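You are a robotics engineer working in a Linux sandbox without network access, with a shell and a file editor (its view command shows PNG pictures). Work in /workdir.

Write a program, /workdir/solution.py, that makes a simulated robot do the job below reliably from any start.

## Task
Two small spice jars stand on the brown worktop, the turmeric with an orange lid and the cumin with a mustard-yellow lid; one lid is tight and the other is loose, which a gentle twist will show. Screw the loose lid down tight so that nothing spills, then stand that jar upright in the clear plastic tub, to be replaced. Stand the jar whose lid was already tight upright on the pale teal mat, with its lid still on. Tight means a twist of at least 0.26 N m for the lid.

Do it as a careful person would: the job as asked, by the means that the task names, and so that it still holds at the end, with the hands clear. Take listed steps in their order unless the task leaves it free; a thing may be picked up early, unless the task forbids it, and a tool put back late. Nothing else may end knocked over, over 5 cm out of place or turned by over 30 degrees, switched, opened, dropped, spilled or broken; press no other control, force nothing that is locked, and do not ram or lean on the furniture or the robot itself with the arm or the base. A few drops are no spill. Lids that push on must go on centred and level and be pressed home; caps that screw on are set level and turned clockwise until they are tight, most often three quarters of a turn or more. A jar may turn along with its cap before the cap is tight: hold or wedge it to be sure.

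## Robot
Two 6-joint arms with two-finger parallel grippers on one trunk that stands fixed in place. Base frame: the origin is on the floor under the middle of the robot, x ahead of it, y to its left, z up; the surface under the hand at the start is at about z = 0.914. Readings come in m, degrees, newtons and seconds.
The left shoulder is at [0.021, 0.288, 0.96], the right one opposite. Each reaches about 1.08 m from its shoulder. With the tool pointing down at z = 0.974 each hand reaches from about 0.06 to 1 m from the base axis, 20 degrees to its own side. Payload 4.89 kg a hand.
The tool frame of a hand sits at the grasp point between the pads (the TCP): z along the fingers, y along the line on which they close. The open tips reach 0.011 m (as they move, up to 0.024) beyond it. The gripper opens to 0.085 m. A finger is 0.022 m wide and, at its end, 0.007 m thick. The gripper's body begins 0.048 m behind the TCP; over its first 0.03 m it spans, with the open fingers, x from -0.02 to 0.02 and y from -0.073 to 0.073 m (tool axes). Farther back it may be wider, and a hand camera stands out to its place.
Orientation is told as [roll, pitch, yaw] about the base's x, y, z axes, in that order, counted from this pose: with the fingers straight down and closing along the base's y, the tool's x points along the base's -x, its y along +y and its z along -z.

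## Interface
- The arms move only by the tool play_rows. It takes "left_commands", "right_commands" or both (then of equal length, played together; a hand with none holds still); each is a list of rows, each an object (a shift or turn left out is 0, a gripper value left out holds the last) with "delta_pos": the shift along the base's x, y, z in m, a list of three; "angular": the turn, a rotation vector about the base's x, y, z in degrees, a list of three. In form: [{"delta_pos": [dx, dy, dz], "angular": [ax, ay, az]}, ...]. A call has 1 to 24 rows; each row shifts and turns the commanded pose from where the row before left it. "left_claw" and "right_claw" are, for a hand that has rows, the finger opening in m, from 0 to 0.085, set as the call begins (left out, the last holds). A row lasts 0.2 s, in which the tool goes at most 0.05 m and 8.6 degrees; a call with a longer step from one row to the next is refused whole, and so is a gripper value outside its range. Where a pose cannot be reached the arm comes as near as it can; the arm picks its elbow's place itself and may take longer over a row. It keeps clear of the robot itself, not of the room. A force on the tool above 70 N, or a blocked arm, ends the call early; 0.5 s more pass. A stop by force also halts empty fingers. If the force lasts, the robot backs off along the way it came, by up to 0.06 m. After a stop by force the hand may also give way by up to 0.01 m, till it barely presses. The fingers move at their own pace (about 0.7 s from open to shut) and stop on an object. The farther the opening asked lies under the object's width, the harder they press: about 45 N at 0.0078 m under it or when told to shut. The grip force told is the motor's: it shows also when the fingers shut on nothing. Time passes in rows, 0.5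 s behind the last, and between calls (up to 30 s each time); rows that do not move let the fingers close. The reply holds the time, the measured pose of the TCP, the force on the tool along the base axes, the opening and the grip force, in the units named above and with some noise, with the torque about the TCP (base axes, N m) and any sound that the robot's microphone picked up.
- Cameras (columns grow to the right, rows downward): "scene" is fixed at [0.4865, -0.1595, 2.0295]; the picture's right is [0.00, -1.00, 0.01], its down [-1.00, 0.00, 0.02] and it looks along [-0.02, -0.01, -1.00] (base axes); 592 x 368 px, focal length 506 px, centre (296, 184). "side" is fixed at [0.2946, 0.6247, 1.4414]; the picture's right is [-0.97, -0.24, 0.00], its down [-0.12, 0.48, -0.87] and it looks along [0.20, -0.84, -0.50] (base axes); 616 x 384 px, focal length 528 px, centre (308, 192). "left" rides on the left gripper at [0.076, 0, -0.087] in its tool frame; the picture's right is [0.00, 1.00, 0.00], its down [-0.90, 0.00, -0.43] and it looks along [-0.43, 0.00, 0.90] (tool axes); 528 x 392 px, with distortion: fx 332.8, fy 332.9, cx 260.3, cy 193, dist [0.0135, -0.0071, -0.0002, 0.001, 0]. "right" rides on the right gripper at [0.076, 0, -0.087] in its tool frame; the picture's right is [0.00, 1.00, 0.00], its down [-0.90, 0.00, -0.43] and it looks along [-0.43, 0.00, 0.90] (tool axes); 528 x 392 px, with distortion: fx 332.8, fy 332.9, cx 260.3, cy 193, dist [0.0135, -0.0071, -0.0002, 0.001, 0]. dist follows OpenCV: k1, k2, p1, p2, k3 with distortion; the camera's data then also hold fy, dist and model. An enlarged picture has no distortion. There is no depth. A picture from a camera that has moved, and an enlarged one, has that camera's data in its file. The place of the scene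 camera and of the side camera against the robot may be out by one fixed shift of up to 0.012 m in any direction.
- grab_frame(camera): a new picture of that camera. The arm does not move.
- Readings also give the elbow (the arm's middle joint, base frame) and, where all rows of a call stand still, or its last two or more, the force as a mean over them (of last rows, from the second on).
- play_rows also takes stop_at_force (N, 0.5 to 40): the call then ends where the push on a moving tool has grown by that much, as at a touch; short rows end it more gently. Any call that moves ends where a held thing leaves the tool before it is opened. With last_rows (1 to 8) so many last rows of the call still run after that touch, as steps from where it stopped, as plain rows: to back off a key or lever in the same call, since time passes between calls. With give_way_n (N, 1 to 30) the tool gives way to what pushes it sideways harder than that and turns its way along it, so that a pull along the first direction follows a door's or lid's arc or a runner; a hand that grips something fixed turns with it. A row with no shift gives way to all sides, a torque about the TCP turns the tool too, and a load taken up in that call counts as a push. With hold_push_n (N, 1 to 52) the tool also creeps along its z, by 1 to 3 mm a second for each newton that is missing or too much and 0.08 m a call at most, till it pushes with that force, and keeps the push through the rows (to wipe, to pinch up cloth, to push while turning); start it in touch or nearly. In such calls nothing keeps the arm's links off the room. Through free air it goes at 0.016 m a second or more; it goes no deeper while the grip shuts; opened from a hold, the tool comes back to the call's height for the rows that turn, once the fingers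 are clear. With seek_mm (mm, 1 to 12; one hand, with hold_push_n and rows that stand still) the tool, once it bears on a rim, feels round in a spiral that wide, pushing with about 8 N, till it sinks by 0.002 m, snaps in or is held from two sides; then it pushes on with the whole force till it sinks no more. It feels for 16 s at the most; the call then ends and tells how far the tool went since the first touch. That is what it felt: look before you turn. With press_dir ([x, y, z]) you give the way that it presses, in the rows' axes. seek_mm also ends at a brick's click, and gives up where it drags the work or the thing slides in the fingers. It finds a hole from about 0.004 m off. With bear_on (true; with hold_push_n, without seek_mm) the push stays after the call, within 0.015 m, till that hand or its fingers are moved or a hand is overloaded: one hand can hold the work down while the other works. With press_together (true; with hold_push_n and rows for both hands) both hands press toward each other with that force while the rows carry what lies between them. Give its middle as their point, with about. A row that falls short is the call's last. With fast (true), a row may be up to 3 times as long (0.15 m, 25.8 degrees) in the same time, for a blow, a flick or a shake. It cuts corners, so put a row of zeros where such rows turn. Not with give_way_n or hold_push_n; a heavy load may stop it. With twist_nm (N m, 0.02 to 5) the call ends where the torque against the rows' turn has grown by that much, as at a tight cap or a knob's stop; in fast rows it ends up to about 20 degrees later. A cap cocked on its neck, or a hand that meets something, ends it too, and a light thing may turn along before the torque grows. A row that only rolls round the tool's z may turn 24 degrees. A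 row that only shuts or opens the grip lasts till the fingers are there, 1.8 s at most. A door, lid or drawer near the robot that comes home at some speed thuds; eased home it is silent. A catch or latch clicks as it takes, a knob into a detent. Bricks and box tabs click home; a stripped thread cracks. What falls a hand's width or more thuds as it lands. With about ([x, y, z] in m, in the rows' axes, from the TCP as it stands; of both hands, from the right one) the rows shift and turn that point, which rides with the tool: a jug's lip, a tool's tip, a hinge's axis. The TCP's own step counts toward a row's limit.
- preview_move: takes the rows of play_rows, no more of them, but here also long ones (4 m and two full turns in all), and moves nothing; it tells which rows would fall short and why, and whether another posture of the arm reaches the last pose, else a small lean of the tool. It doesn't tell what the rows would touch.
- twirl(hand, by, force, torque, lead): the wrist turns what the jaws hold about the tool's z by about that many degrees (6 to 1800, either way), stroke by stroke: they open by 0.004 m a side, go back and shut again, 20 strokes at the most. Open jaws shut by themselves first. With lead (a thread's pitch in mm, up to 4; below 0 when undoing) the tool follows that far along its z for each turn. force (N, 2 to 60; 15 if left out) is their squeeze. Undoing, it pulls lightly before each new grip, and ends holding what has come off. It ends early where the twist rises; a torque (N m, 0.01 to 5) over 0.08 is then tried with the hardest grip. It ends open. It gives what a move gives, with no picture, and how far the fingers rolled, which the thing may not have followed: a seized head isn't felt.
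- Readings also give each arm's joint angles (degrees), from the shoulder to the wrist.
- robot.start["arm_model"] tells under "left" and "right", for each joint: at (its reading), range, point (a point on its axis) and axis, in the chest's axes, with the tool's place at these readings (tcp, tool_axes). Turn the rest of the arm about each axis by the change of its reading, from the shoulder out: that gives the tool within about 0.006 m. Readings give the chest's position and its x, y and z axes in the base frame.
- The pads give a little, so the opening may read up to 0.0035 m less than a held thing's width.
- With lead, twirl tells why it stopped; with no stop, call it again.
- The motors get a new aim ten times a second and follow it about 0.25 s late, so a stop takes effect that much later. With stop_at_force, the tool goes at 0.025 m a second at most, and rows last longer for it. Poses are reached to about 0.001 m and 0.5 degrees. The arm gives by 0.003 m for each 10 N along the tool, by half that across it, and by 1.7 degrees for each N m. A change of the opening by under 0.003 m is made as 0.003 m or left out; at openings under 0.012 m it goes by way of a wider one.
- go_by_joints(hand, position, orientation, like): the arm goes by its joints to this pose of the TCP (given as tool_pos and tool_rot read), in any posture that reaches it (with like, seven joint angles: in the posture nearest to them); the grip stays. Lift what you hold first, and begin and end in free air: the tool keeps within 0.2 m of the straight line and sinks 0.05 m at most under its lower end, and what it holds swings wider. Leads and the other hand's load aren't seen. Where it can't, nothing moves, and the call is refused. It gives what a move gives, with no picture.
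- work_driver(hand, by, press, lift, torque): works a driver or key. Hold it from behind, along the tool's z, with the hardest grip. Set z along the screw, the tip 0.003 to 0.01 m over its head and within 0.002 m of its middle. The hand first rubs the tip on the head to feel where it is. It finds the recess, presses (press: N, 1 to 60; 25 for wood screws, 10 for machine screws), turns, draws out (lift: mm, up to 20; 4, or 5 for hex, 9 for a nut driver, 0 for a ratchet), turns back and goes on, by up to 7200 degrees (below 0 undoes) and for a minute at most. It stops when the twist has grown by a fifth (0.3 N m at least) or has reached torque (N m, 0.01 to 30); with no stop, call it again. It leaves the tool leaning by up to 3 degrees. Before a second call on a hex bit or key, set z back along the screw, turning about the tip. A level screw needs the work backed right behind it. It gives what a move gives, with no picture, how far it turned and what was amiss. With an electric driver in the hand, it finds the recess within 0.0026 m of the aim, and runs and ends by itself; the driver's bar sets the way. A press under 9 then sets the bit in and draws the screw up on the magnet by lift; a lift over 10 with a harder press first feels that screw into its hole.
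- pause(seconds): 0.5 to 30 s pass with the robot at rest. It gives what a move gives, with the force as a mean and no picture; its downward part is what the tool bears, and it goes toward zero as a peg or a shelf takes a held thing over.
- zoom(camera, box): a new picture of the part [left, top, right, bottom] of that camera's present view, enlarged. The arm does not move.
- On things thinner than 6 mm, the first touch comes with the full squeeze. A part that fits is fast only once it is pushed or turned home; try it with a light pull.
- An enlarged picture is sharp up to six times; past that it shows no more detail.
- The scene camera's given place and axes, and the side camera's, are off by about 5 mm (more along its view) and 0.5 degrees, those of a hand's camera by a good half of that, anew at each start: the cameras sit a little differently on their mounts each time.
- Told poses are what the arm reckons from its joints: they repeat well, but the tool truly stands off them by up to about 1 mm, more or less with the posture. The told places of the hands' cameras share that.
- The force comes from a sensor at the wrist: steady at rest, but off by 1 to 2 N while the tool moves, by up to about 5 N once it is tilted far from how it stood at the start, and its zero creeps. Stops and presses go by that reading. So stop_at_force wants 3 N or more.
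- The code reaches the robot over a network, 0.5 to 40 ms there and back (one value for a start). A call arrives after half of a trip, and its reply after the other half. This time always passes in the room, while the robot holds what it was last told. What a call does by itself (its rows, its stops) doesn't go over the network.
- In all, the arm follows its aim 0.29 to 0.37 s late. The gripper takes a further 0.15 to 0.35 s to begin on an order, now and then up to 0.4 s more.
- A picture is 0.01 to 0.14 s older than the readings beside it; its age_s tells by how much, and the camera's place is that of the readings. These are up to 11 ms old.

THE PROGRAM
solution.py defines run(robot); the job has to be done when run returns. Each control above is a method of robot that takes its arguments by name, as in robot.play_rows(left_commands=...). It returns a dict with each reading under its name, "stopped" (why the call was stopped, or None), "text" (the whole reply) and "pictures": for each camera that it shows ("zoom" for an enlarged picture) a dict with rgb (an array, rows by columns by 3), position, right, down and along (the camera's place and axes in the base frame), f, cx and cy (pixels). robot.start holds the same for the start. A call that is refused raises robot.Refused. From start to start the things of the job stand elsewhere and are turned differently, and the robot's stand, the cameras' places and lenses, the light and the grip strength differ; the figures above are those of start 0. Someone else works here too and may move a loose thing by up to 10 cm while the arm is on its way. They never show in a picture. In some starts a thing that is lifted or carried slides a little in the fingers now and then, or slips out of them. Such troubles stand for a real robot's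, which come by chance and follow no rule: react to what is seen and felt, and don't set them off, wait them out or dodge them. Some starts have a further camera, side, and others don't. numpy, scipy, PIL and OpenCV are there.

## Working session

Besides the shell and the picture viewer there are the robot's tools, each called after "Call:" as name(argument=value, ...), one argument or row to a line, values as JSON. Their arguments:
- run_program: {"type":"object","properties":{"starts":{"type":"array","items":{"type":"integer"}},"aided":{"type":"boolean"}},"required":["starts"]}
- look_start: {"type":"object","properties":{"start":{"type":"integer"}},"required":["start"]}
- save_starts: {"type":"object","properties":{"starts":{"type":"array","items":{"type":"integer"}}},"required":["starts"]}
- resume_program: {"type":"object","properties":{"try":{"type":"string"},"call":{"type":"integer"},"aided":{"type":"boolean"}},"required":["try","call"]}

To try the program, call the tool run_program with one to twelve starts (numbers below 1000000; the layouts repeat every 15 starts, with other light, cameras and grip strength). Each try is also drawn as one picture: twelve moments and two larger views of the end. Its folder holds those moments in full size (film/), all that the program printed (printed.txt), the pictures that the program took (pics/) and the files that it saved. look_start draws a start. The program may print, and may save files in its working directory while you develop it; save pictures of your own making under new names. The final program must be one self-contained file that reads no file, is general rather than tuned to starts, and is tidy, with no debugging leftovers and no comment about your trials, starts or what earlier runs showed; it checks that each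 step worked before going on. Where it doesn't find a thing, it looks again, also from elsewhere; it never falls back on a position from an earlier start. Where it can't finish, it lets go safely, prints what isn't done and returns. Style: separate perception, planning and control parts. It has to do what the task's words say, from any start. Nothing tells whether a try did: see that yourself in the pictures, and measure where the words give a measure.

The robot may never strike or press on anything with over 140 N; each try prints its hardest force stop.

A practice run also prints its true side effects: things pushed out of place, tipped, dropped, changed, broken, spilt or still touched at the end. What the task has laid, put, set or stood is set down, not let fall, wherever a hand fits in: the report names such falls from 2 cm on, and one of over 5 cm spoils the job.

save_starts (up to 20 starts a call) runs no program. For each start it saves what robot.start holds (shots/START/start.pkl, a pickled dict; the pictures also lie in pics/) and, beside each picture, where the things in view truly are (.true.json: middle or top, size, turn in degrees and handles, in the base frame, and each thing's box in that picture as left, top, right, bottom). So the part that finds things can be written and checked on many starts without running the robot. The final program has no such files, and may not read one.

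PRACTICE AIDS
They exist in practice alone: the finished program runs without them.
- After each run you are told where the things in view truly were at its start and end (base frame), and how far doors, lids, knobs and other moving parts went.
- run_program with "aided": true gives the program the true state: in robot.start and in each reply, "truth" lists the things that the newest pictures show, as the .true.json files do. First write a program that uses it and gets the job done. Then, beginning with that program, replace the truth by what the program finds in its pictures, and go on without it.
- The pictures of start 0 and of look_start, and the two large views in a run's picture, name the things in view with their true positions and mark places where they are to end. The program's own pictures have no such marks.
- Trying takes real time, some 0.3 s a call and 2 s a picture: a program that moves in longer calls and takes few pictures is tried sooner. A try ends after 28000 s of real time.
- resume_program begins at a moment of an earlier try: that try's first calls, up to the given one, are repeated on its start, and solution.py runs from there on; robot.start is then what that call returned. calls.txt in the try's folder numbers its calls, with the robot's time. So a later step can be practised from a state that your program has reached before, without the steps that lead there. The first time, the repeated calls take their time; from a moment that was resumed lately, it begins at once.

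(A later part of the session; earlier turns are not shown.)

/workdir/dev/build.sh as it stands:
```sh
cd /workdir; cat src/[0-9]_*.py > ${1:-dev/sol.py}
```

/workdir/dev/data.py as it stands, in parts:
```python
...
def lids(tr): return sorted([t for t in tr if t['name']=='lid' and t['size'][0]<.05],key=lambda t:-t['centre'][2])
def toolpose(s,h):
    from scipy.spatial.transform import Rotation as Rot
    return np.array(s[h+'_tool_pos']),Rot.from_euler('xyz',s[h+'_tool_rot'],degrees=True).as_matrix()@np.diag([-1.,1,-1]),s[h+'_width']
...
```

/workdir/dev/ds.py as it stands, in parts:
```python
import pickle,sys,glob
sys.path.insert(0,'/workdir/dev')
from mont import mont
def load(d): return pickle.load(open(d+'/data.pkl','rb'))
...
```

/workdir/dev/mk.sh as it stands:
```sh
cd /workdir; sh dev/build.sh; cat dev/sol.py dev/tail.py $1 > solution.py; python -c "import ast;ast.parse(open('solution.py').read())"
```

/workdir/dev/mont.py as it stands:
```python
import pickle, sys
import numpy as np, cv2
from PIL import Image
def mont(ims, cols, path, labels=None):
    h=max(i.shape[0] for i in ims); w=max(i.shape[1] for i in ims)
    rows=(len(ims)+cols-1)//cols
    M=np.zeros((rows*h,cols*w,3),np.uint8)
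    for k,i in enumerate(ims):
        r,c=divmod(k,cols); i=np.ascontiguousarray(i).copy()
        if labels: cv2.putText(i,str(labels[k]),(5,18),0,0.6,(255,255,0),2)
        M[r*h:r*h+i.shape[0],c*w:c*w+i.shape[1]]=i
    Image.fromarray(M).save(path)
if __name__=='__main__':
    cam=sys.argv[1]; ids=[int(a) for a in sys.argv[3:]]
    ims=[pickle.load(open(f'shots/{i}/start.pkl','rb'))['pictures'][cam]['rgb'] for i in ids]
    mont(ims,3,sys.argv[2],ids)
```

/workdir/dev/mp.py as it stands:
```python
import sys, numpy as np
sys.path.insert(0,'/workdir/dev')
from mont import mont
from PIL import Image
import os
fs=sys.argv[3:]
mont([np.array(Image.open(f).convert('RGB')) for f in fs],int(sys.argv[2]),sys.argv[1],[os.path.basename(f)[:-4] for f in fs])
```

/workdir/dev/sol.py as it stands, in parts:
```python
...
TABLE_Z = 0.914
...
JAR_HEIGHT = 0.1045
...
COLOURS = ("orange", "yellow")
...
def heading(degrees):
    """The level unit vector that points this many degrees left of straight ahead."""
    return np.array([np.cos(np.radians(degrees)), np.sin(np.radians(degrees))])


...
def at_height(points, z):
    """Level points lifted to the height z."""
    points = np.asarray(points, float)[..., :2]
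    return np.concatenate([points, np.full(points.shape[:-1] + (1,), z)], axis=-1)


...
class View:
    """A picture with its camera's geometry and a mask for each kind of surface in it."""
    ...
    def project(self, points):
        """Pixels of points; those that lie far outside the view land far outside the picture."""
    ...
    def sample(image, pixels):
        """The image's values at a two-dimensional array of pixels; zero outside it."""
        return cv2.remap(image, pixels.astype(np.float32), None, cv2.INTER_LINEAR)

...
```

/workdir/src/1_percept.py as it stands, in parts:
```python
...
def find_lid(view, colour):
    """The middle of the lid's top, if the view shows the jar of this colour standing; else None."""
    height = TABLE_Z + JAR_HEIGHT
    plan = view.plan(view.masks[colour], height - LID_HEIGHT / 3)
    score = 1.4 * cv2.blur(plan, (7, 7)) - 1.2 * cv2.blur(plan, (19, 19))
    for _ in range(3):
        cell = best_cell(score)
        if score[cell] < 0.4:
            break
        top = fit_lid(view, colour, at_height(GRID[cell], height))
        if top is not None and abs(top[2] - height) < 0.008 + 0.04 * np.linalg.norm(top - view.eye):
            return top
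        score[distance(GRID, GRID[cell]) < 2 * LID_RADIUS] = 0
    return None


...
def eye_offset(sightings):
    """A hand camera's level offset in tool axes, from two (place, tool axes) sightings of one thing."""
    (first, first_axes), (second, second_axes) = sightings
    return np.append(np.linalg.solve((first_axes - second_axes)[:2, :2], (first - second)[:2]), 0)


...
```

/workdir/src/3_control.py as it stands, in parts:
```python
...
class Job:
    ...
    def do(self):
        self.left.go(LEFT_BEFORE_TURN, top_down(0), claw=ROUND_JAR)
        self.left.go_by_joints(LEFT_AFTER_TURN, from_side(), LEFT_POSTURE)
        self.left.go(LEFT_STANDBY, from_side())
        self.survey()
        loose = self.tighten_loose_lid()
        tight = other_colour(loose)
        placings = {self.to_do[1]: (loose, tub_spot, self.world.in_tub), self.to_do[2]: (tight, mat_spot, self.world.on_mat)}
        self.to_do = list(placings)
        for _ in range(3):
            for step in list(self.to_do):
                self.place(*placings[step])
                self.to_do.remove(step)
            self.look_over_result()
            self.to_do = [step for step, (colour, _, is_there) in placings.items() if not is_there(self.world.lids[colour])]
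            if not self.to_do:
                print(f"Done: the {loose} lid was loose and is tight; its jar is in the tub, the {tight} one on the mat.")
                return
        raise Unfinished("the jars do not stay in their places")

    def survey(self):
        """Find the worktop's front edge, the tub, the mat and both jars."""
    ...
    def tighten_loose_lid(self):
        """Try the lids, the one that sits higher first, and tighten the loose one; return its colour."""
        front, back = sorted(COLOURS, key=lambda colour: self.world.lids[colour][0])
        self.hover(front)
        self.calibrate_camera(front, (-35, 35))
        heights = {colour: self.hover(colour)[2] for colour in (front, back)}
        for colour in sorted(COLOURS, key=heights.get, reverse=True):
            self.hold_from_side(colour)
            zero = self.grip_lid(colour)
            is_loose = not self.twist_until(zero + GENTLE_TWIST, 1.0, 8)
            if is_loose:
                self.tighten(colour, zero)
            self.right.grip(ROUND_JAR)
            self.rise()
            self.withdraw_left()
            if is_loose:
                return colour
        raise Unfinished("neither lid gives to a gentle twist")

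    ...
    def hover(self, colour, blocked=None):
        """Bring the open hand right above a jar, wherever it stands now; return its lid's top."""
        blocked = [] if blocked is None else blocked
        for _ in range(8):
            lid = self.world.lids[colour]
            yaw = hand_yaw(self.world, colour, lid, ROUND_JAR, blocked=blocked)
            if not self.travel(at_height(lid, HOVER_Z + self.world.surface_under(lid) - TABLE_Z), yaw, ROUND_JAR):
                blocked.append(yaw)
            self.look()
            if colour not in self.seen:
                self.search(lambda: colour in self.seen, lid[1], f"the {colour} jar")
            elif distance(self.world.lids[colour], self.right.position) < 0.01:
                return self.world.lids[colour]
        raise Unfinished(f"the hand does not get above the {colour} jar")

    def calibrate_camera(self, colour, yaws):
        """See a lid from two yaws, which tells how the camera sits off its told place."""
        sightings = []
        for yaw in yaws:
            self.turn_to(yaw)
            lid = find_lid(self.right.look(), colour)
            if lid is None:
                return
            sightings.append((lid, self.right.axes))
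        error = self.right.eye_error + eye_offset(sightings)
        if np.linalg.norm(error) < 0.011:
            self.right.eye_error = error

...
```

```bash
cd /workdir; grep -v '> seen' runs/009_start7/log.txt | cut -c1-200 | sed -n '58,150p' | sed 's/ J\[0.666, 0.056, 0.964\] t0//'
```

```text
48 68.8 travel/rise r [0.5017, -0.0895, 1.0592] y-20 w0.0699 g0 F[0.2, -0.2, -0.3] T0.00   J[0.503, -0.089, 0.964] t0 L[1.011, 1.008]
49 70.3 hover/travel r [0.5017, -0.0896, 1.0548] y-0 w0.0699 g0 F[0.0, 0.3, -0.1] T0.01   J[0.503, -0.089, 0.964] t0 L[1.011, 1.008]
50 pic look/look J[0.503, -0.089, 0.964] t0 L[1.011, 1.008]
51 73.6 tighten_loose_lid/hold_from_side l [0.427, -0.0618, 0.9509] y158 w0.0705 g0 F[0.1, 0.6, -3.9] T-0.09   J[0.503, -0.089, 0.964] t0 L[1.011, 1.008]
52 pic look/look J[0.503, -0.089, 0.964] t0 L[1.011, 1.008]
53 78.0 tighten_loose_lid/hold_from_side l [0.5025, -0.0899, 0.9475] y158 w0.0705 g0 F[-0.2, 0.4, -3.8] T-0.05   J[0.503, -0.089, 0.964] t0 L[1.011, 1.008]
54 pic look/look J[0.503, -0.089, 0.964] t0 L[1.011, 1.008]
55 79.6 hold_from_side/grip l [0.5025, -0.0899, 0.9476] y159 w0.0412 g43 F[0.0, 0.5, -3.9] T-0.08   J[0.502, -0.09, 0.964] t0 L[1.012, 1.008]
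56 81.1 calibrate_camera/turn_to r [0.5017, -0.0897, 1.0548] y-20 w0.0699 g0 F[-0.2, 0.0, 0.0] T0.00   J[0.502, -0.09, 0.964] t0 L[1.012, 1.008]
57 pic calibrate_camera/look J[0.502, -0.09, 0.964] t0 L[1.012, 1.008]
58 85.2 calibrate_camera/turn_to r [0.5017, -0.0898, 1.0548] y100 w0.0699 g0 F[0.1, 0.2, 0.0] T0.00   J[0.502, -0.09, 0.964] t0 L[1.012, 1.008]
59 pic calibrate_camera/look J[0.502, -0.09, 0.964] t0 L[1.012, 1.008]
   > eye [-1.8  0.6  0. ]
60 86.5 grip_lid/turn_to r [0.5017, -0.0898, 1.0549] y100 w0.0699 g0 F[-0.1, 0.0, 0.1] T0.00   J[0.502, -0.09, 0.964] t0 L[1.012, 1.008]
61 pic look/look J[0.502, -0.09, 0.964] t0 L[1.012, 1.008]
62 89.0 tighten_loose_lid/grip_lid r [0.5018, -0.0907, 1.0209] y100 w0.0560 g0 F[-0.2, 0.2, 0.2] T0.01   J[0.502, -0.09, 0.964] t0 L[1.012, 1.008]
63 91.2 grip_lid/grip r [0.5022, -0.0905, 1.0213] y100 w0.0388 g42 F[0.2, -0.5, 0.1] T0.01   J[0.502, -0.09, 0.964] t0 L[1.012, 1.008]
64 92.5 twist_until/screw r [0.5022, -0.0905, 1.0213] y99 w0.0388 g42 F[0.4, -0.1, 0.0] T0.04   J[0.502, -0.09, 0.964] t0 L[1.011, 1.008]
65 93.8 twist_until/screw r [0.502, -0.0905, 1.0213] y98 w0.0388 g42 F[1.1, -0.4, -0.2] T0.04   J[0.502, -0.09, 0.964] t0 L[1.012, 1.008]
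66 95.1 twist_until/screw r [0.5021, -0.0905, 1.0213] y97 w0.0388 g42 F[0.9, -0.2, 0.0] T0.05   J[0.502, -0.09, 0.964] t0 L[1.011, 1.008]
67 96.4 twist_until/screw r [0.5021, -0.0905, 1.0212] y96 w0.0388 g42 F[0.1, -0.5, 0.0] T0.04   J[0.502, -0.09, 0.964] t0 L[1.011, 1.008]
68 97.8 twist_until/screw r [0.5022, -0.0905, 1.0212] y95 w0.0388 g42 F[0.5, -0.1, 0.2] T0.04   J[0.502, -0.09, 0.964] t0 L[1.011, 1.008]
69 99.1 twist_until/screw r [0.5022, -0.0905, 1.0212] y94 w0.0388 g42 F[0.2, -0.5, 0.2] T0.03   J[0.502, -0.09, 0.964] t0 L[1.011, 1.008]
70 100.4 twist_until/screw r [0.502, -0.0905, 1.0212] y93 w0.0388 g42 F[1.5, -0.5, -0.1] T0.03   J[0.502, -0.09, 0.964] t0 L[1.011, 1.008]
71 101.7 twist_until/screw r [0.5022, -0.0908, 1.0212] y92 w0.0388 g42 F[1.0, 1.2, -0.5] T0.01   J[0.502, -0.09, 0.964] t0 L[1.011, 1.008]
72 106.6 tighten/screw r [0.5017, -0.0911, 1.0189] y-97 w0.0388 g42 F[0.7, -0.4, 0.5] T0.03   J[0.502, -0.09, 0.964] t0 L[1.009, 1.008]
73 108.2 tighten/grip r [0.5017, -0.0911, 1.0189] y-97 w0.0568 g0 F[-0.4, -0.1, 0.0] T-0.01   J[0.502, -0.09, 0.964] t0 L[1.009, 1.008]
74 111.7 grip_lid/turn_to r [0.5015, -0.0911, 1.0192] y0 w0.0568 g0 F[0.5, -0.4, -0.7] T-0.01   J[0.502, -0.09, 0.964] t0 L[1.009, 1.008]
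75 115.2 grip_lid/turn_to r [0.5015, -0.0911, 1.0188] y100 w0.0568 g0 F[0.0, -0.2, -0.1] T-0.01   J[0.502, -0.09, 0.964] t0 L[1.009, 1.008]
76 pic look/look J[0.502, -0.09, 0.964] t0 L[1.009, 1.008]
77 116.5 tighten/grip_lid r [0.5027, -0.0903, 1.021] y100 w0.0568 g0 F[-0.2, -0.2, -0.1] T-0.01   J[0.502, -0.09, 0.964] t0 L[1.009, 1.008]
78 118.0 grip_lid/grip r [0.5025, -0.0904, 1.021] y100 w0.0388 g34 F[-0.2, -0.1, 0.0] T-0.01   J[0.503, -0.09, 0.964] t0 L[1.009, 1.008]
79 120.1 tighten/screw r [0.503, -0.0905, 1.0201] y44 w0.0388 g42 F[-0.7, 0.3, -0.3] T-0.27 STOP stopped in row 8 (right hand): the torque grew by the amount asked; the commanded pose is now the measu
80 121.4 twist_until/screw r [0.503, -0.0904, 1.0201] y44 w0.0388 g42 F[0.1, 0.0, 0.0] T0.22   J[0.502, -0.09, 0.964] t0 L[1.009, 1.008]
81 122.7 twist_until/screw r [0.503, -0.0905, 1.0201] y42 w0.0388 g42 F[0.1, -0.4, -0.2] T0.27   J[0.502, -0.09, 0.964] t0 L[1.009, 1.008]
82 124.1 twist_until/screw r [0.503, -0.0905, 1.0201] y40 w0.0388 g42 F[-0.4, -0.5, -0.2] T0.31   J[0.502, -0.09, 0.964] t0 L[1.009, 1.008]
83 125.4 twist_until/screw r [0.5029, -0.0905, 1.0201] y38 w0.0388 g42 F[0.0, -0.5, -0.3] T0.36   J[0.502, -0.09, 0.964] t0 L[1.009, 1.008]
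84 126.7 twist_until/screw r [0.5029, -0.0905, 1.0201] y36 w0.0388 g42 F[-0.3, -0.6, 0.1] T0.38   J[0.502, -0.09, 0.964] t0 L[1.009, 1.008]
85 128.0 twist_until/screw r [0.5029, -0.0905, 1.02] y34 w0.0388 g42 F[0.3, -0.5, 0.1] T0.41   J[0.502, -0.09, 0.964] t0 L[1.009, 1.008]
86 129.5 tighten_loose_lid/grip r [0.5029, -0.0905, 1.0201] y33 w0.0705 g0 F[-0.2, -0.3, -0.2] T0.00   J[0.502, -0.09, 0.964] t0 L[1.009, 1.008]
87 130.9 tighten_loose_lid/rise r [0.5026, -0.0908, 1.059] y33 w0.0705 g0 F[-0.3, -0.3, -0.5] T-0.02   J[0.502, -0.09, 0.964] t0 L[1.009, 1.008]
88 133.0 withdraw_left/grip l [0.5023, -0.09, 0.9476] y159 w0.0851 g0 F[0.2, 0.3, -4.2] T-0.08   J[0.502, -0.09, 0.964] t0 L[1.009, 1.008]
89 134.7 tighten_loose_lid/withdraw_left l [0.4268, -0.0626, 0.9514] y159 w0.0851 g0 F[0.4, 0.6, -3.6] T-0.12   J[0.502, -0.09, 0.964] t0 L[1.009, 1.008]
90 137.0 tighten_loose_lid/withdraw_left l [0.2806, 0.1304, 1.0498] y159 w0.0705 g0 F[0.6, -0.3, -3.7] T0.00   J[0.502, -0.09, 0.964] t0 L[1.009, 1.008]
91 138.9 hover/travel r [0.5024, -0.0906, 1.0551] y0 w0.0705 g0 F[-0.6, 0.3, 0.1] T0.01   J[0.502, -0.09, 0.964] t0 L[1.009, 1.008]
92 pic look/look J[0.502, -0.09, 0.964] t0 L[1.009, 1.008]
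93 142.7 bring/pick r [0.502, -0.0911, 0.9902] y0 w0.0705 g0 F[0.2, 0.2, 0.0] T0.02   J[0.502, -0.09, 0.964] t0 L[1.009, 1.008]
94 pic pick/look J[0.502, -0.09, 0.964] t0 L[1.009, 1.008]
   > rim 0.0
95 144.4 travel/rise r [0.5016, -0.0912, 1.0592] y0 w0.0705 g0 F[-0.3, 0.2, -0.5] T0.00   J[0.502, -0.09, 0.964] t0 L[1.009, 1.008]
96 145.6 hover/travel r [0.5018, -0.091, 1.0549] y-0 w0.0705 g0 F[0.2, -0.1, 0.1] T0.00   J[0.502, -0.09, 0.964] t0 L[1.009, 1.008]
97 pic look/look J[0.502, -0.09, 0.964] t0 L[1.009, 1.008]
98 149.2 bring/pick r [0.5017, -0.0909, 0.9898] y-0 w0.0705 g0 F[0.1, -0.2, 0.3] T0.00   J[0.502, -0.09, 0.964] t0 L[1.009, 1.008]
99 pic pick/look J[0.502, -0.09, 0.964] t0 L[1.009, 1.008]
   > rim -1.0
100 151.0 travel/rise r [0.5015, -0.0909, 1.0588] y-0 w0.0705 g0 F[-0.6, -0.3, -0.3] T0.00   J[0.502, -0.09, 0.964] t0 L[1.009, 1.008]
101 152.1 hover/travel r [0.5016, -0.0919, 1.0548] y-0 w0.0705 g0 F[-0.2, 0.3, 0.4] T0.01   J[0.502, -0.09, 0.964] t0 L[1.009, 1.008]
102 pic look/look J[0.502, -0.09, 0.964] t0 L[1.009, 1.008]
103 155.8 bring/pick r [0.5018, -0.0913, 0.99] y-0 w0.0705 g0 F[-0.7, 0.1, -0.2] T-0.01   J[0.502, -0.09, 0.964] t0 L[1.009, 1.008]
104 pic pick/look J[0.502, -0.09, 0.964] t0 L[1.009, 1.008]
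   > rim -0.5
105 157.6 travel/rise r [0.5014, -0.091, 1.0582] y-0 w0.0705 g0 F[-0.4, -0.2, -0.8] T0.00   J[0.502, -0.09, 0.964] t0 L[1.009, 1.008]
106 158.7 hover/travel r [0.502, -0.0911, 1.0554] y-0 w0.0705 g0 F[-0.5, 0.1, -0.1] T-0.01   J[0.502, -0.09, 0.964] t0 L[1.009, 1.008]
107 pic look/look J[0.502, -0.09, 0.964] t0 L[1.009, 1.008]
108 162.4 bring/pick r [0.5023, -0.0908, 0.9903] y-0 w0.0705 g0 F[-0.4, 0.2, 0.2] T0.00   J[0.502, -0.09, 0.964] t0 L[1.009, 1.008]
109 pic pick/look J[0.502, -0.09, 0.964] t0 L[1.009, 1.008]
   > rim 0.5
110 164.2 travel/rise r [0.5021, -0.0913, 1.0592] y-0 w0.0705 g0 F[-0.1, -0.2, -0.2] T-0.01   J[0.502, -0.09, 0.964] t0 L[1.009, 1.008]
111 165.3 hover/travel r [0.5018, -0.0912, 1.0554] y-0 w0.0705 g0 F[-0.3, 0.0, 0.3] T0.01   J[0.502, -0.09, 0.964] t0 L[1.009, 1.008]
112 pic look/look J[0.502, -0.09, 0.964] t0 L[1.009, 1.008]
113 169.0 bring/pick r [0.5019, -0.0908, 0.99] y-0 w0.0705 g0 F[-0.7, 0.2, 0.4] T0.00   J[0.502, -0.09, 0.964] t0 L[1.009, 1.008]
114 pic pick/look J[0.502, -0.09, 0.964] t0 L[1.009, 1.008]
   > rim -0.5
115 170.0 let_go/grip r [0.5019, -0.0908, 0.99] y-0 w0.0705 g0 F[-0.8, 0.0, 0.4] T0.00   J[0.502, -0.09, 0.964] t0 L[1.009, 1.008]
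116 171.7 let_go/rise r [0.502, -0.0911, 1.0585] y-0 w0.0705 g0 F[-0.2, 0.3, -0.7] T-0.01   J[0.502, -0.09, 0.964] t0 L[1.009, 1.008]
```

```bash
cd /workdir; cat dev/data.py; ls runs/009_start7/pics/*.png | tail -12 | xargs -n1 basename | tr '\n' ' '; P=runs/009_start7/pics; F=$(ls $P/*_right.png | tail -10 | head -2); python dev/mp.py /tmp/a.png 3 $F $(ls $P/*_right.png | sed -n 12p)
```

```text
import pickle,json,glob,numpy as np,os
def shots(ids=None):
    for d in sorted(glob.glob('/workdir/shots/*'),key=lambda s:int(s.split('/')[-1])):
        i=int(d.split('/')[-1])
        if ids is not None and i not in ids: continue
        s=pickle.load(open(d+'/start.pkl','rb'))
        T={}
        for f in glob.glob(d+'/pics/*.true.json'):
            for t in json.load(open(f))['things']: T[t['name']+str(t.get('centre',t.get('top')))]=t
        for c,p in s['pictures'].items(): yield f's{i}','start',c,p,list(T.values()),s
def runs(pat='005_start*'):
    for d in sorted(glob.glob('/workdir/runs/'+pat)):
        if not os.path.exists(d+'/data.pkl'): continue
        for tag,c,p,tr,rd in pickle.load(open(d+'/data.pkl','rb')): yield d.split('/')[-1],tag,c,p,tr,rd
def proj(p,P):
    d=np.atleast_2d(P)-p['position']; z=d@p['along']; x=d@p['right']/z; y=d@p['down']/z
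    if 'dist' in p:
        k1,k2,p1,p2,k3=p['dist']; r=x*x+y*y; g=1+k1*r+k2*r*r+k3*r**3
        x,y=x*g+2*p1*x*y+p2*(r+2*x*x),y*g+p1*(r+2*y*y)+2*p2*x*y
    return np.c_[p['cx']+p['f']*x,p['cy']+p.get('fy',p['f'])*y]
def lids(tr): return sorted([t for t in tr if t['name']=='lid' and t['size'][0]<.05],key=lambda t:-t['centre'][2])
def toolpose(s,h):
    from scipy.spatial.transform import Rotation as Rot
    return np.array(s[h+'_tool_pos']),Rot.from_euler('xyz',s[h+'_tool_rot'],degrees=True).as_matrix()@np.diag([-1.,1,-1]),s[h+'_width']
def mkview(sol,p,c,s):
    P,M,w=toolpose(s,c); b=sol.finger_bodies(P,M,w)
    if s[c+'_grip_force']>5 and w<.047: b.append(sol.jar_body(P+[0,0,.0335],.004))
    return sol.View(p,0,b)
def vis(v):
    o=v.rgb.copy()*.35
    for k,c in dict(orange=(255,0,0),yellow=(255,255,0),worktop=(70,40,0),grey=(120,120,120),teal=(0,120,120),dark=(0,0,120)).items(): o+=v.masks[k][...,None]*np.array(c)*.7
    o[...,1]+=(1-v.open)*60
    return np.clip(o,0,255).astype(np.uint8)
074_right.png 094_right.png 113_right.png 115_right.png 119_right.png 121_right.png 125_right.png 127_right.png 130_right.png 133_right.png 136_right.png 138_right.png 
```

View /tmp/a.png

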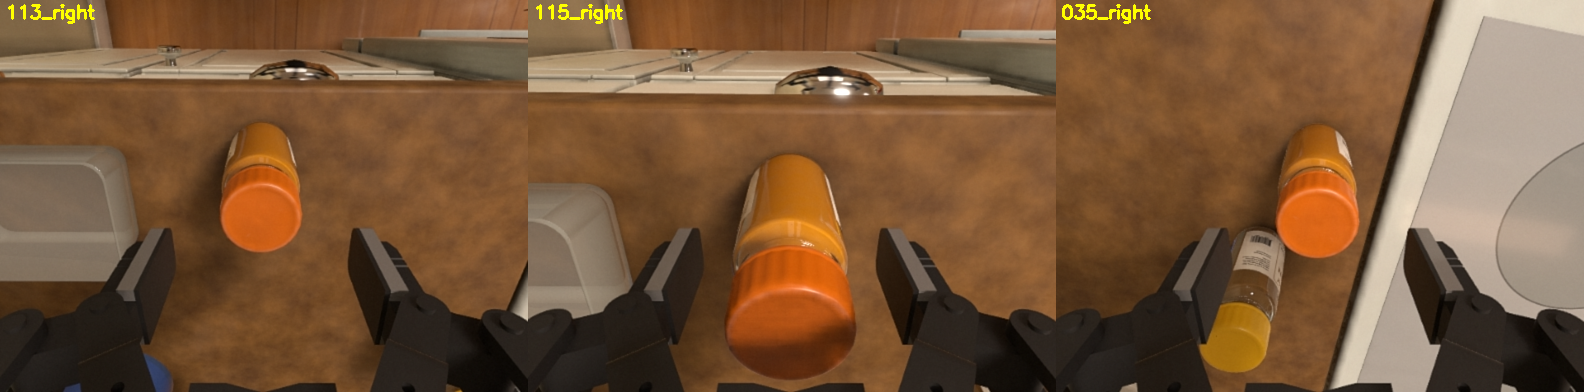

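```bash
cd /workdir; cat >> dev/data.py <<'E'
def metas(pat='0*'):
    import cv2
    for d in sorted(glob.glob('/workdir/runs/'+pat)):
        if not os.path.exists(d+'/meta.pkl'): continue
        m=pickle.load(open(d+'/meta.pkl','rb'))
        fs=[f for f in sorted(glob.glob(d+'/pics/*.png')) if not os.path.basename(f).startswith('000')]
        if len(fs)!=len(m): print('mismatch',d,len(fs),len(m)); continue
        for f,(n,st,c,pic,tr,rd) in zip(fs,m):
            yield d.split('/')[-1],n,st,c,(lambda f=f,pic=pic:{**pic,'rgb':cv2.imread(f)[...,::-1].copy()}),tr,rd,f
E
cat > dev/t5.py <<'E'
import sys; sys.path.insert(0,'/workdir/dev')
from data import *; import sol, cv2
rows=[]
for d,n,st,c,pf,tr,rd,f in metas():
    P,M,w=toolpose(rd,'right')
    L=[t for t in lids(tr) if np.hypot(*(np.array(t['centre'])-P)[:2])<.01 and t['centre'][2]-P[2]>0.0]
    if not L or 'grip_lid' in st: continue
    if 'pick' not in st and (n%4): continue
    v=sol.View(pf())
    depths=np.arange(-0.035,0.02,0.0005)
    lines=np.array([sol.at_height(np.tile(.0195*sol.heading(a),(len(depths),1)),0)+np.outer(depths,[0,0,1]) for a in range(-30,31,10)])
    rgb=v.sample(v.rgb,v.project(P+lines@M.T)); 
    g=np.median(rgb[...,1]/rgb[...,0],axis=0); b=np.median(rgb[...,2]/rgb[...,0],axis=0)
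    true=P[2]-L[0]['centre'][2]+.009
    rows.append((d,n,true,g,b,np.median(rgb,axis=0)))
print(len(rows))
W=330;H=110
im=np.full((H*8,W*5,3),255,np.uint8)
for k,(d,n,true,g,b,rgb) in enumerate(rows[::max(1,len(rows)//40+1)][:40]):
    o=im[(k//5)*H:(k//5+1)*H,(k%5)*W:(k%5+1)*W]
    o[-14:,:]=cv2.resize(rgb[None,:,::-1].astype(np.uint8),(W,14))
    for s,col in((g,(0,150,0)),(b,(255,0,0)),(g-b/2,(0,0,0))):
        cv2.polylines(o,[np.c_[np.arange(len(s))*3,(1-s)*100].astype(np.int32)],False,col)
    x=int((true+.035)/.0005*3); cv2.line(o,(x,0),(x,H),(0,0,255)); cv2.putText(o,f'{d} {n}',(2,10),0,.35,(0,0,0)); o[:,0]=0
cv2.imwrite('/tmp/a.png',im)
E
sh dev/build.sh; python dev/t5.py
```

```text
50
```

View /tmp/a.png

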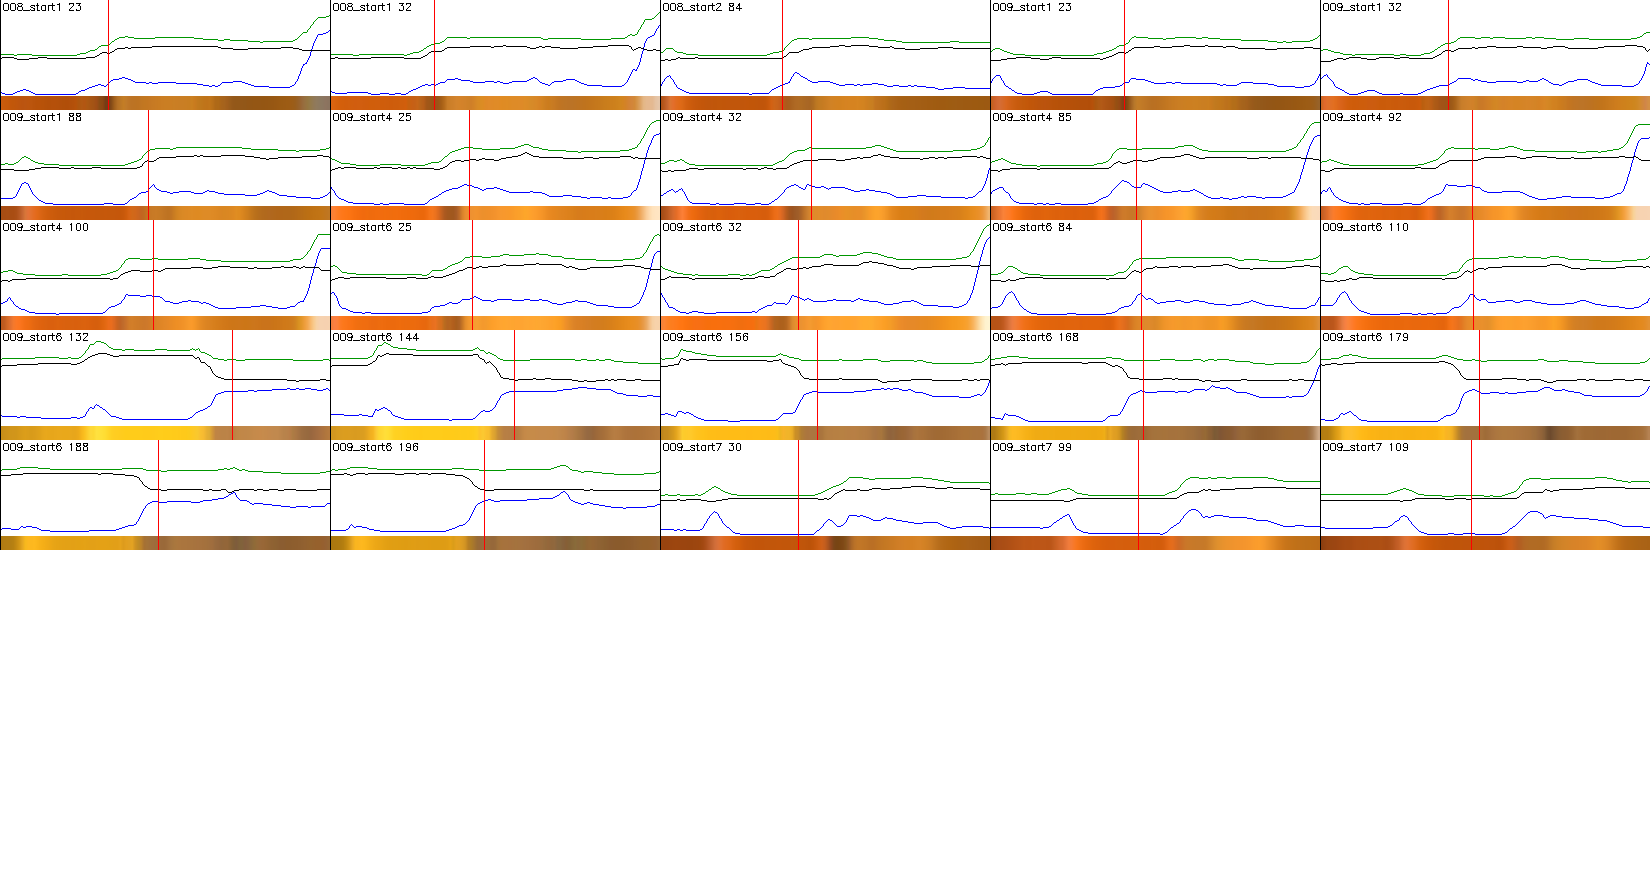

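```bash
cd /workdir; for d in runs/009_start*; do echo $d; grep -m5 "> seen" $d/log.txt | tail -1 | cut -c1-130; grep "> eye" $d/log.txt | tr '\n' ' '; grep "> rim" $d/log.txt | awk '{printf "%s ",$3}'; echo; done
```

```text
runs/009_start1
   > seen ['orange', 'yellow'] {'o': [0.5838, 0.0481, 1.0151], 'y': [0.5126, 0.0624, 1.0174]} tub [0.541, -0.253, -0.488]
   > eye [-0.1 -2.2  0. ]    > eye [-0.3 -1.7  0. ] -14.5 -15.0 -15.0 -15.5 -15.5 -15.5 -15.5 -15.0 -11.0 -10.5 -10.5 -11.0 -11.0 -11.0 -9.0 -8.5 -9.0 -8.5 -9.0 -8.5 -8.5 -9.0 -9.0 -9.0 -9.5 -9.5 -9.0 -9.0 -9.0 
runs/009_start4
   > seen ['orange', 'yellow'] {'o': [0.6254, -0.0196, 1.0214], 'y': [0.7123, -0.0302, 1.0178]} tub [0.592, -0.25, -0.027]
   > eye [-2.9  0.1  0. ]    > eye [-2.6  0.7  0. ] -13.0 -13.5 -13.0 -10.5 -9.5 -10.0 -12.0 -13.0 -12.0 -12.5 -12.5 -12.5 -13.0 -12.0 -11.0 -11.0 -11.5 -11.5 -11.5 -12.0 -11.0 -11.5 -11.5 -11.0 -11.5 -11.5 -11.0 
runs/009_start6
   > seen ['orange', 'yellow'] {'o': [0.5085, -0.0359, 1.0222], 'y': [0.6202, -0.0486, 1.0183]} tub [0.538, -0.303, 0.027]
   > eye [-0.6 -2.2  0. ]    > eye [-0.4 -1.6  0. ] -15.5 -15.5 -15.5 -16.0 -15.5 -16.0 -12.0 -9.0 -8.5 -9.0 -8.0 -13.0 -7.5 -11.5 -12.0 -12.0 -11.5 -12.5 1.0 -13.0 -12.5 -7.0 -12.0 -11.5 -11.5 -5.5 -12.0 -12.5 -12.5 -8.0 -11.5 -11.0 -11.0 -11.5 -11.5 -11.5 -11.5 -11.0 -11.5 -11.5 
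runs/009_start7
   > seen ['orange', 'yellow'] {'o': [0.5735, 0.0884, 1.0105], 'y': [0.6681, 0.0562, 1.0059]} tub [0.536, -0.251, -2.841]
   > eye [-1.8  0.4  0. ]    > eye [-1.8  0.6  0. ] -2.5 -4.0 -4.0 -4.5 -4.0 -4.0 -4.5 -4.0 -4.5 0.0 -1.0 -0.5 0.5 -0.5 
```

```bash
cd /workdir; python - <<'E'
p='src/1_percept.py'; s=open(p).read()
s=s.replace("abs(top[2] - height) < 0.008 + 0.04 * np.linalg.norm(top - view.eye)","abs(top[2] - height) < 0.018 + 0.04 * np.linalg.norm(top - view.eye)")
s=s.replace('''    """A hand camera's level offset in tool axes, from two (place, tool axes) sightings of one thing."""
    (first, first_axes), (second, second_axes) = sightings
    return np.append(np.linalg.solve((first_axes - second_axes)[:2, :2], (first - second)[:2]), 0)
''','''    """A hand camera's offset in tool axes, from two (lid's top, tool axes) sightings of a jar on the worktop."""
    (first, first_axes), (second, second_axes) = sightings
    level = np.linalg.solve((first_axes - second_axes)[:2, :2], (first - second)[:2])
    return np.append(level, TABLE_Z + JAR_HEIGHT - (first[2] + second[2]) / 2)
''')
open(p,'w').write(s)
p='src/3_control.py'; s=open(p).read()
s=s.replace('''        self.survey()
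        loose = self''','''        self.survey()
        front = min(COLOURS, key=lambda colour: self.world.lids[colour][0])
        self.hover(front)
        self.calibrate_camera(front, (-35, 35))
        self.survey()
        loose = self''')
s=s.replace('''        front, back = sorted(COLOURS, key=lambda colour: self.world.lids[colour][0])
        self.hover(front)
        self.calibrate_camera(front, (-35, 35))
        heights = {colour: self.hover(colour)[2] for colour in (front, back)}
''','''        heights = {colour: self.hover(colour)[2] for colour in COLOURS}
''')
s=s.replace("if np.linalg.norm(error) < 0.011:","if np.linalg.norm(error[:2]) < 0.012:")
s=s.replace('''        for _ in range(8):
            arrived = self.carry''','''        for _ in range(14):
            arrived = self.carry''')
open(p,'w').write(s)
E
grep -n "def survey" -A16 src/3_control.py; grep -v '> seen' runs/009_start6/log.txt | cut -c1-170 | sed -n '/^120 /,/^175 /p' | sed 's/STOP stopped in row/STOP/; s/ J\[0.54, -0.301, 0.968\] t0//' | grep -v " pic "
```

```text
152:    def survey(self):
153-        """Find the worktop's front edge, the tub, the mat and both jars."""
154-        for x, y in ((0.42, -0.27), (0.36, -0.2), (0.33, -0.3)):
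155-            self.right.go(np.array([x, y, TABLE_Z + 0.31]), top_down(0), claw=OPEN)
156-            view = self.right.look()
157-            edge = find_front_edge(view)
158-            if edge is not None:
159-                break
160-        else:
161-            raise Unfinished("the worktop's front edge is not to be seen")
162-        self.world = World(edge)
163-        self.world.update(view)
164-        self.find_tub_and_mat()
165-        self.search(lambda: len(self.world.lids) == 2, 0.0, "a jar")
166-
167-    def tighten_loose_lid(self):
168-        """Try the lids, the one that sits higher first, and tighten the loose one; return its colour."""
120 165.1 travel/rise r [0.5386, -0.3008, 1.0588] y0 w0.0701 g0 F[-0.2, -0.1, -0.6] T-0.02   J[0.621, -0.046, 0.964] t0 L[1.013, 1.008]
121 166.3 hover/travel r [0.5392, -0.3006, 1.0589] y0 w0.0701 g0 F[0.0, -0.3, 0.0] T-0.01   J[0.621, -0.046, 0.964] t0 L[1.013, 1.008]
123 168.3 search/travel r [0.5477, -0.32, 1.1845] y0 w0.0851 g0 F[-0.3, 0.0, -0.5] T0.00   J[0.621, -0.046, 0.964] t0 L[1.013, 1.008]
125 171.0 hover/travel r [0.5483, -0.0461, 1.0544] y0 w0.0701 g0 F[0.6, -0.2, 0.1] T0.00   J[0.621, -0.046, 0.964] t0 L[1.013, 1.008]
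126 172.3 hover/travel r [0.6193, -0.0457, 1.0551] y0 w0.0701 g0 F[-0.1, 0.0, -0.1] T0.00   J[0.621, -0.046, 0.964] t0 L[1.013, 1.008]
128 175.9 bring/pick r [0.6192, -0.0457, 0.9901] y0 w0.0701 g0 F[-0.3, -0.1, 0.5] T0.01   J[0.621, -0.046, 0.964] t0 L[1.013, 1.008]
   > rim -12.5
130 177.5 pick/grip r [0.6192, -0.0457, 0.9901] y0 w0.0422 g33 F[-0.3, -0.2, 0.7] T0.01   J[0.621, -0.046, 0.964] t0 L[1.013, 1.008]
131 178.8 bring/carry r [0.619, -0.0459, 1.0037] y0 w0.0419 g33 F[-0.1, -0.1, -1.1] T0.01   J[0.621, -0.046, 0.964] t0 L[1.013, 1.009]
   > rim 1.0
133 179.9 carry/lower r [0.619, -0.0459, 1.0037] y0 w0.0419 g32 F[0.0, 0.0, -0.4] T0.00 STOP 2 (right hand): the force on the tool changed by as much as wa
134 181.3 bring/grip r [0.619, -0.0459, 1.0037] y0 w0.0704 g0 F[-0.3, 0.1, -0.7] T0.00   J[0.621, -0.046, 0.964] t0 L[1.013, 1.008]
135 182.8 travel/rise r [0.6189, -0.0458, 1.0586] y0 w0.0704 g0 F[0.3, 0.0, -0.5] T0.00   J[0.621, -0.046, 0.964] t0 L[1.013, 1.008]
136 183.9 hover/travel r [0.619, -0.0459, 1.0555] y0 w0.0704 g0 F[-0.1, -0.3, 0.1] T0.00   J[0.621, -0.046, 0.964] t0 L[1.013, 1.008]
138 187.6 bring/pick r [0.6194, -0.0464, 0.9897] y0 w0.0704 g0 F[0.2, 0.0, 0.2] T0.01   J[0.621, -0.046, 0.964] t0 L[1.013, 1.008]
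   > rim -13.0
140 189.2 pick/grip r [0.6194, -0.0463, 0.9899] y0 w0.0416 g33 F[0.3, 0.3, 0.9] T0.00   J[0.621, -0.047, 0.964] t0 L[1.013, 1.008]
141 190.4 bring/carry r [0.6191, -0.0464, 1.0032] y0 w0.0416 g32 F[-0.1, -0.3, -1.7] T0.00   J[0.621, -0.047, 0.977] t0 L[1.013, 1.022]
   > rim -12.5
143 192.2 bring/carry r [0.6198, -0.108, 1.0048] y0 w0.0416 g33 F[0.2, 0.2, -1.8] T0.01   J[0.622, -0.108, 0.974] t1 L[1.013, 1.018]
   > rim -7.0
145 193.7 carry/lower r [0.6195, -0.1081, 0.9953] y0 w0.0416 g33 F[0.3, -0.1, 0.7] T0.02 STOP 4 (right hand): the force on the tool changed by as much as w
146 195.2 bring/grip r [0.6195, -0.1081, 0.9954] y0 w0.0701 g0 F[0.3, -0.3, 0.4] T0.01   J[0.622, -0.109, 0.964] t0 L[1.013, 1.008]
147 196.8 travel/rise r [0.6191, -0.1082, 1.0589] y0 w0.0701 g0 F[0.2, -0.4, -0.4] T0.00   J[0.622, -0.109, 0.964] t0 L[1.013, 1.008]
148 197.9 hover/travel r [0.6194, -0.1081, 1.0547] y0 w0.0701 g0 F[0.1, -0.4, 0.0] T0.00   J[0.622, -0.109, 0.964] t0 L[1.013, 1.008]
150 201.5 bring/pick r [0.6201, -0.1083, 0.9909] y0 w0.0701 g0 F[0.6, -0.2, 0.4] T0.00   J[0.622, -0.109, 0.964] t0 L[1.013, 1.008]
   > rim -12.0
152 203.1 pick/grip r [0.6201, -0.1083, 0.9909] y0 w0.0416 g33 F[0.8, -0.3, 0.4] T0.00   J[0.622, -0.109, 0.964] t0 L[1.013, 1.008]
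153 204.3 bring/carry r [0.6201, -0.1087, 1.0035] y0 w0.0416 g33 F[0.3, -0.4, -2.3] T-0.01   J[0.622, -0.109, 0.977] t0 L[1.013, 1.021]
   > rim -11.5
155 206.1 bring/carry r [0.6211, -0.1745, 1.0043] y0 w0.0416 g33 F[-0.1, 0.5, -1.3] T0.01   J[0.622, -0.175, 0.978] t0 L[1.013, 1.022]
   > rim -11.5
157 207.8 bring/carry r [0.6223, -0.2425, 1.0045] y0 w0.0416 g33 F[0.5, 0.1, -1.7] T0.00   J[0.623, -0.243, 0.972] t0 L[1.013, 1.016]
   > rim -5.5
159 209.2 carry/lower r [0.6224, -0.2425, 0.997] y0 w0.0416 g33 F[0.7, -0.2, 1.3] T0.01 STOP 4 (right hand): the force on the tool changed by as much as wa
160 210.7 bring/grip r [0.6224, -0.2426, 0.997] y0 w0.0701 g0 F[0.6, -0.1, 0.5] T0.01   J[0.623, -0.243, 0.964] t0 L[1.013, 1.008]
161 212.4 travel/rise r [0.6217, -0.2426, 1.059] y0 w0.0701 g0 F[0.2, 0.2, -0.6] T-0.01   J[0.623, -0.243, 0.964] t0 L[1.013, 1.008]
162 213.5 hover/travel r [0.6225, -0.2427, 1.0548] y0 w0.0701 g0 F[0.4, -0.2, 0.3] T0.00   J[0.623, -0.243, 0.964] t0 L[1.013, 1.008]
164 217.2 bring/pick r [0.6219, -0.2432, 0.9898] y0 w0.0701 g0 F[0.6, -0.2, 0.3] T0.01   J[0.623, -0.243, 0.964] t0 L[1.013, 1.008]
   > rim -12.0
166 218.7 pick/grip r [0.622, -0.2432, 0.9899] y0 w0.0416 g33 F[0.6, -0.4, 0.6] T0.00   J[0.623, -0.244, 0.964] t0 L[1.013, 1.008]
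167 219.9 bring/carry r [0.6217, -0.2432, 1.0036] y0 w0.0416 g33 F[-0.1, -0.2, -1.8] T-0.01   J[0.623, -0.244, 0.977] t0 L[1.013, 1.022]
   > rim -12.5
169 221.7 bring/carry r [0.6302, -0.2621, 1.0036] y0 w0.0416 g33 F[-0.3, 0.0, -1.2] T0.00   J[0.632, -0.262, 0.978] t1 L[1.013, 1.022]
   > rim -12.5
171 224.3 bring/carry r [0.6301, -0.3019, 1.0042] y-15 w0.0416 g33 F[0.0, 0.4, -1.5] T0.01   J[0.632, -0.303, 0.974] t0 L[1.018, 1.013]
   > rim -8.0
173 225.9 carry/lower r [0.6303, -0.3021, 0.9942] y-15 w0.0416 g32 F[0.0, -0.2, 0.7] T0.00 STOP 4 (right hand): the force on the tool changed by as much as
174 227.1 bring/grip r [0.6303, -0.3021, 0.9942] y-15 w0.0701 g0 F[0.1, -0.2, 0.0] T0.01   J[0.632, -0.303, 0.964] t0 L[1.008, 1.013]
175 228.8 travel/rise r [0.6297, -0.302, 1.0589] y-15 w0.0701 g0 F[0.3, -0.4, -0.6] T0.00   J[0.632, -0.303, 0.964] t0 L[1.008, 1.013]
```

```bash
cd /workdir; sh dev/mk.sh
```

```text
(no output)
```

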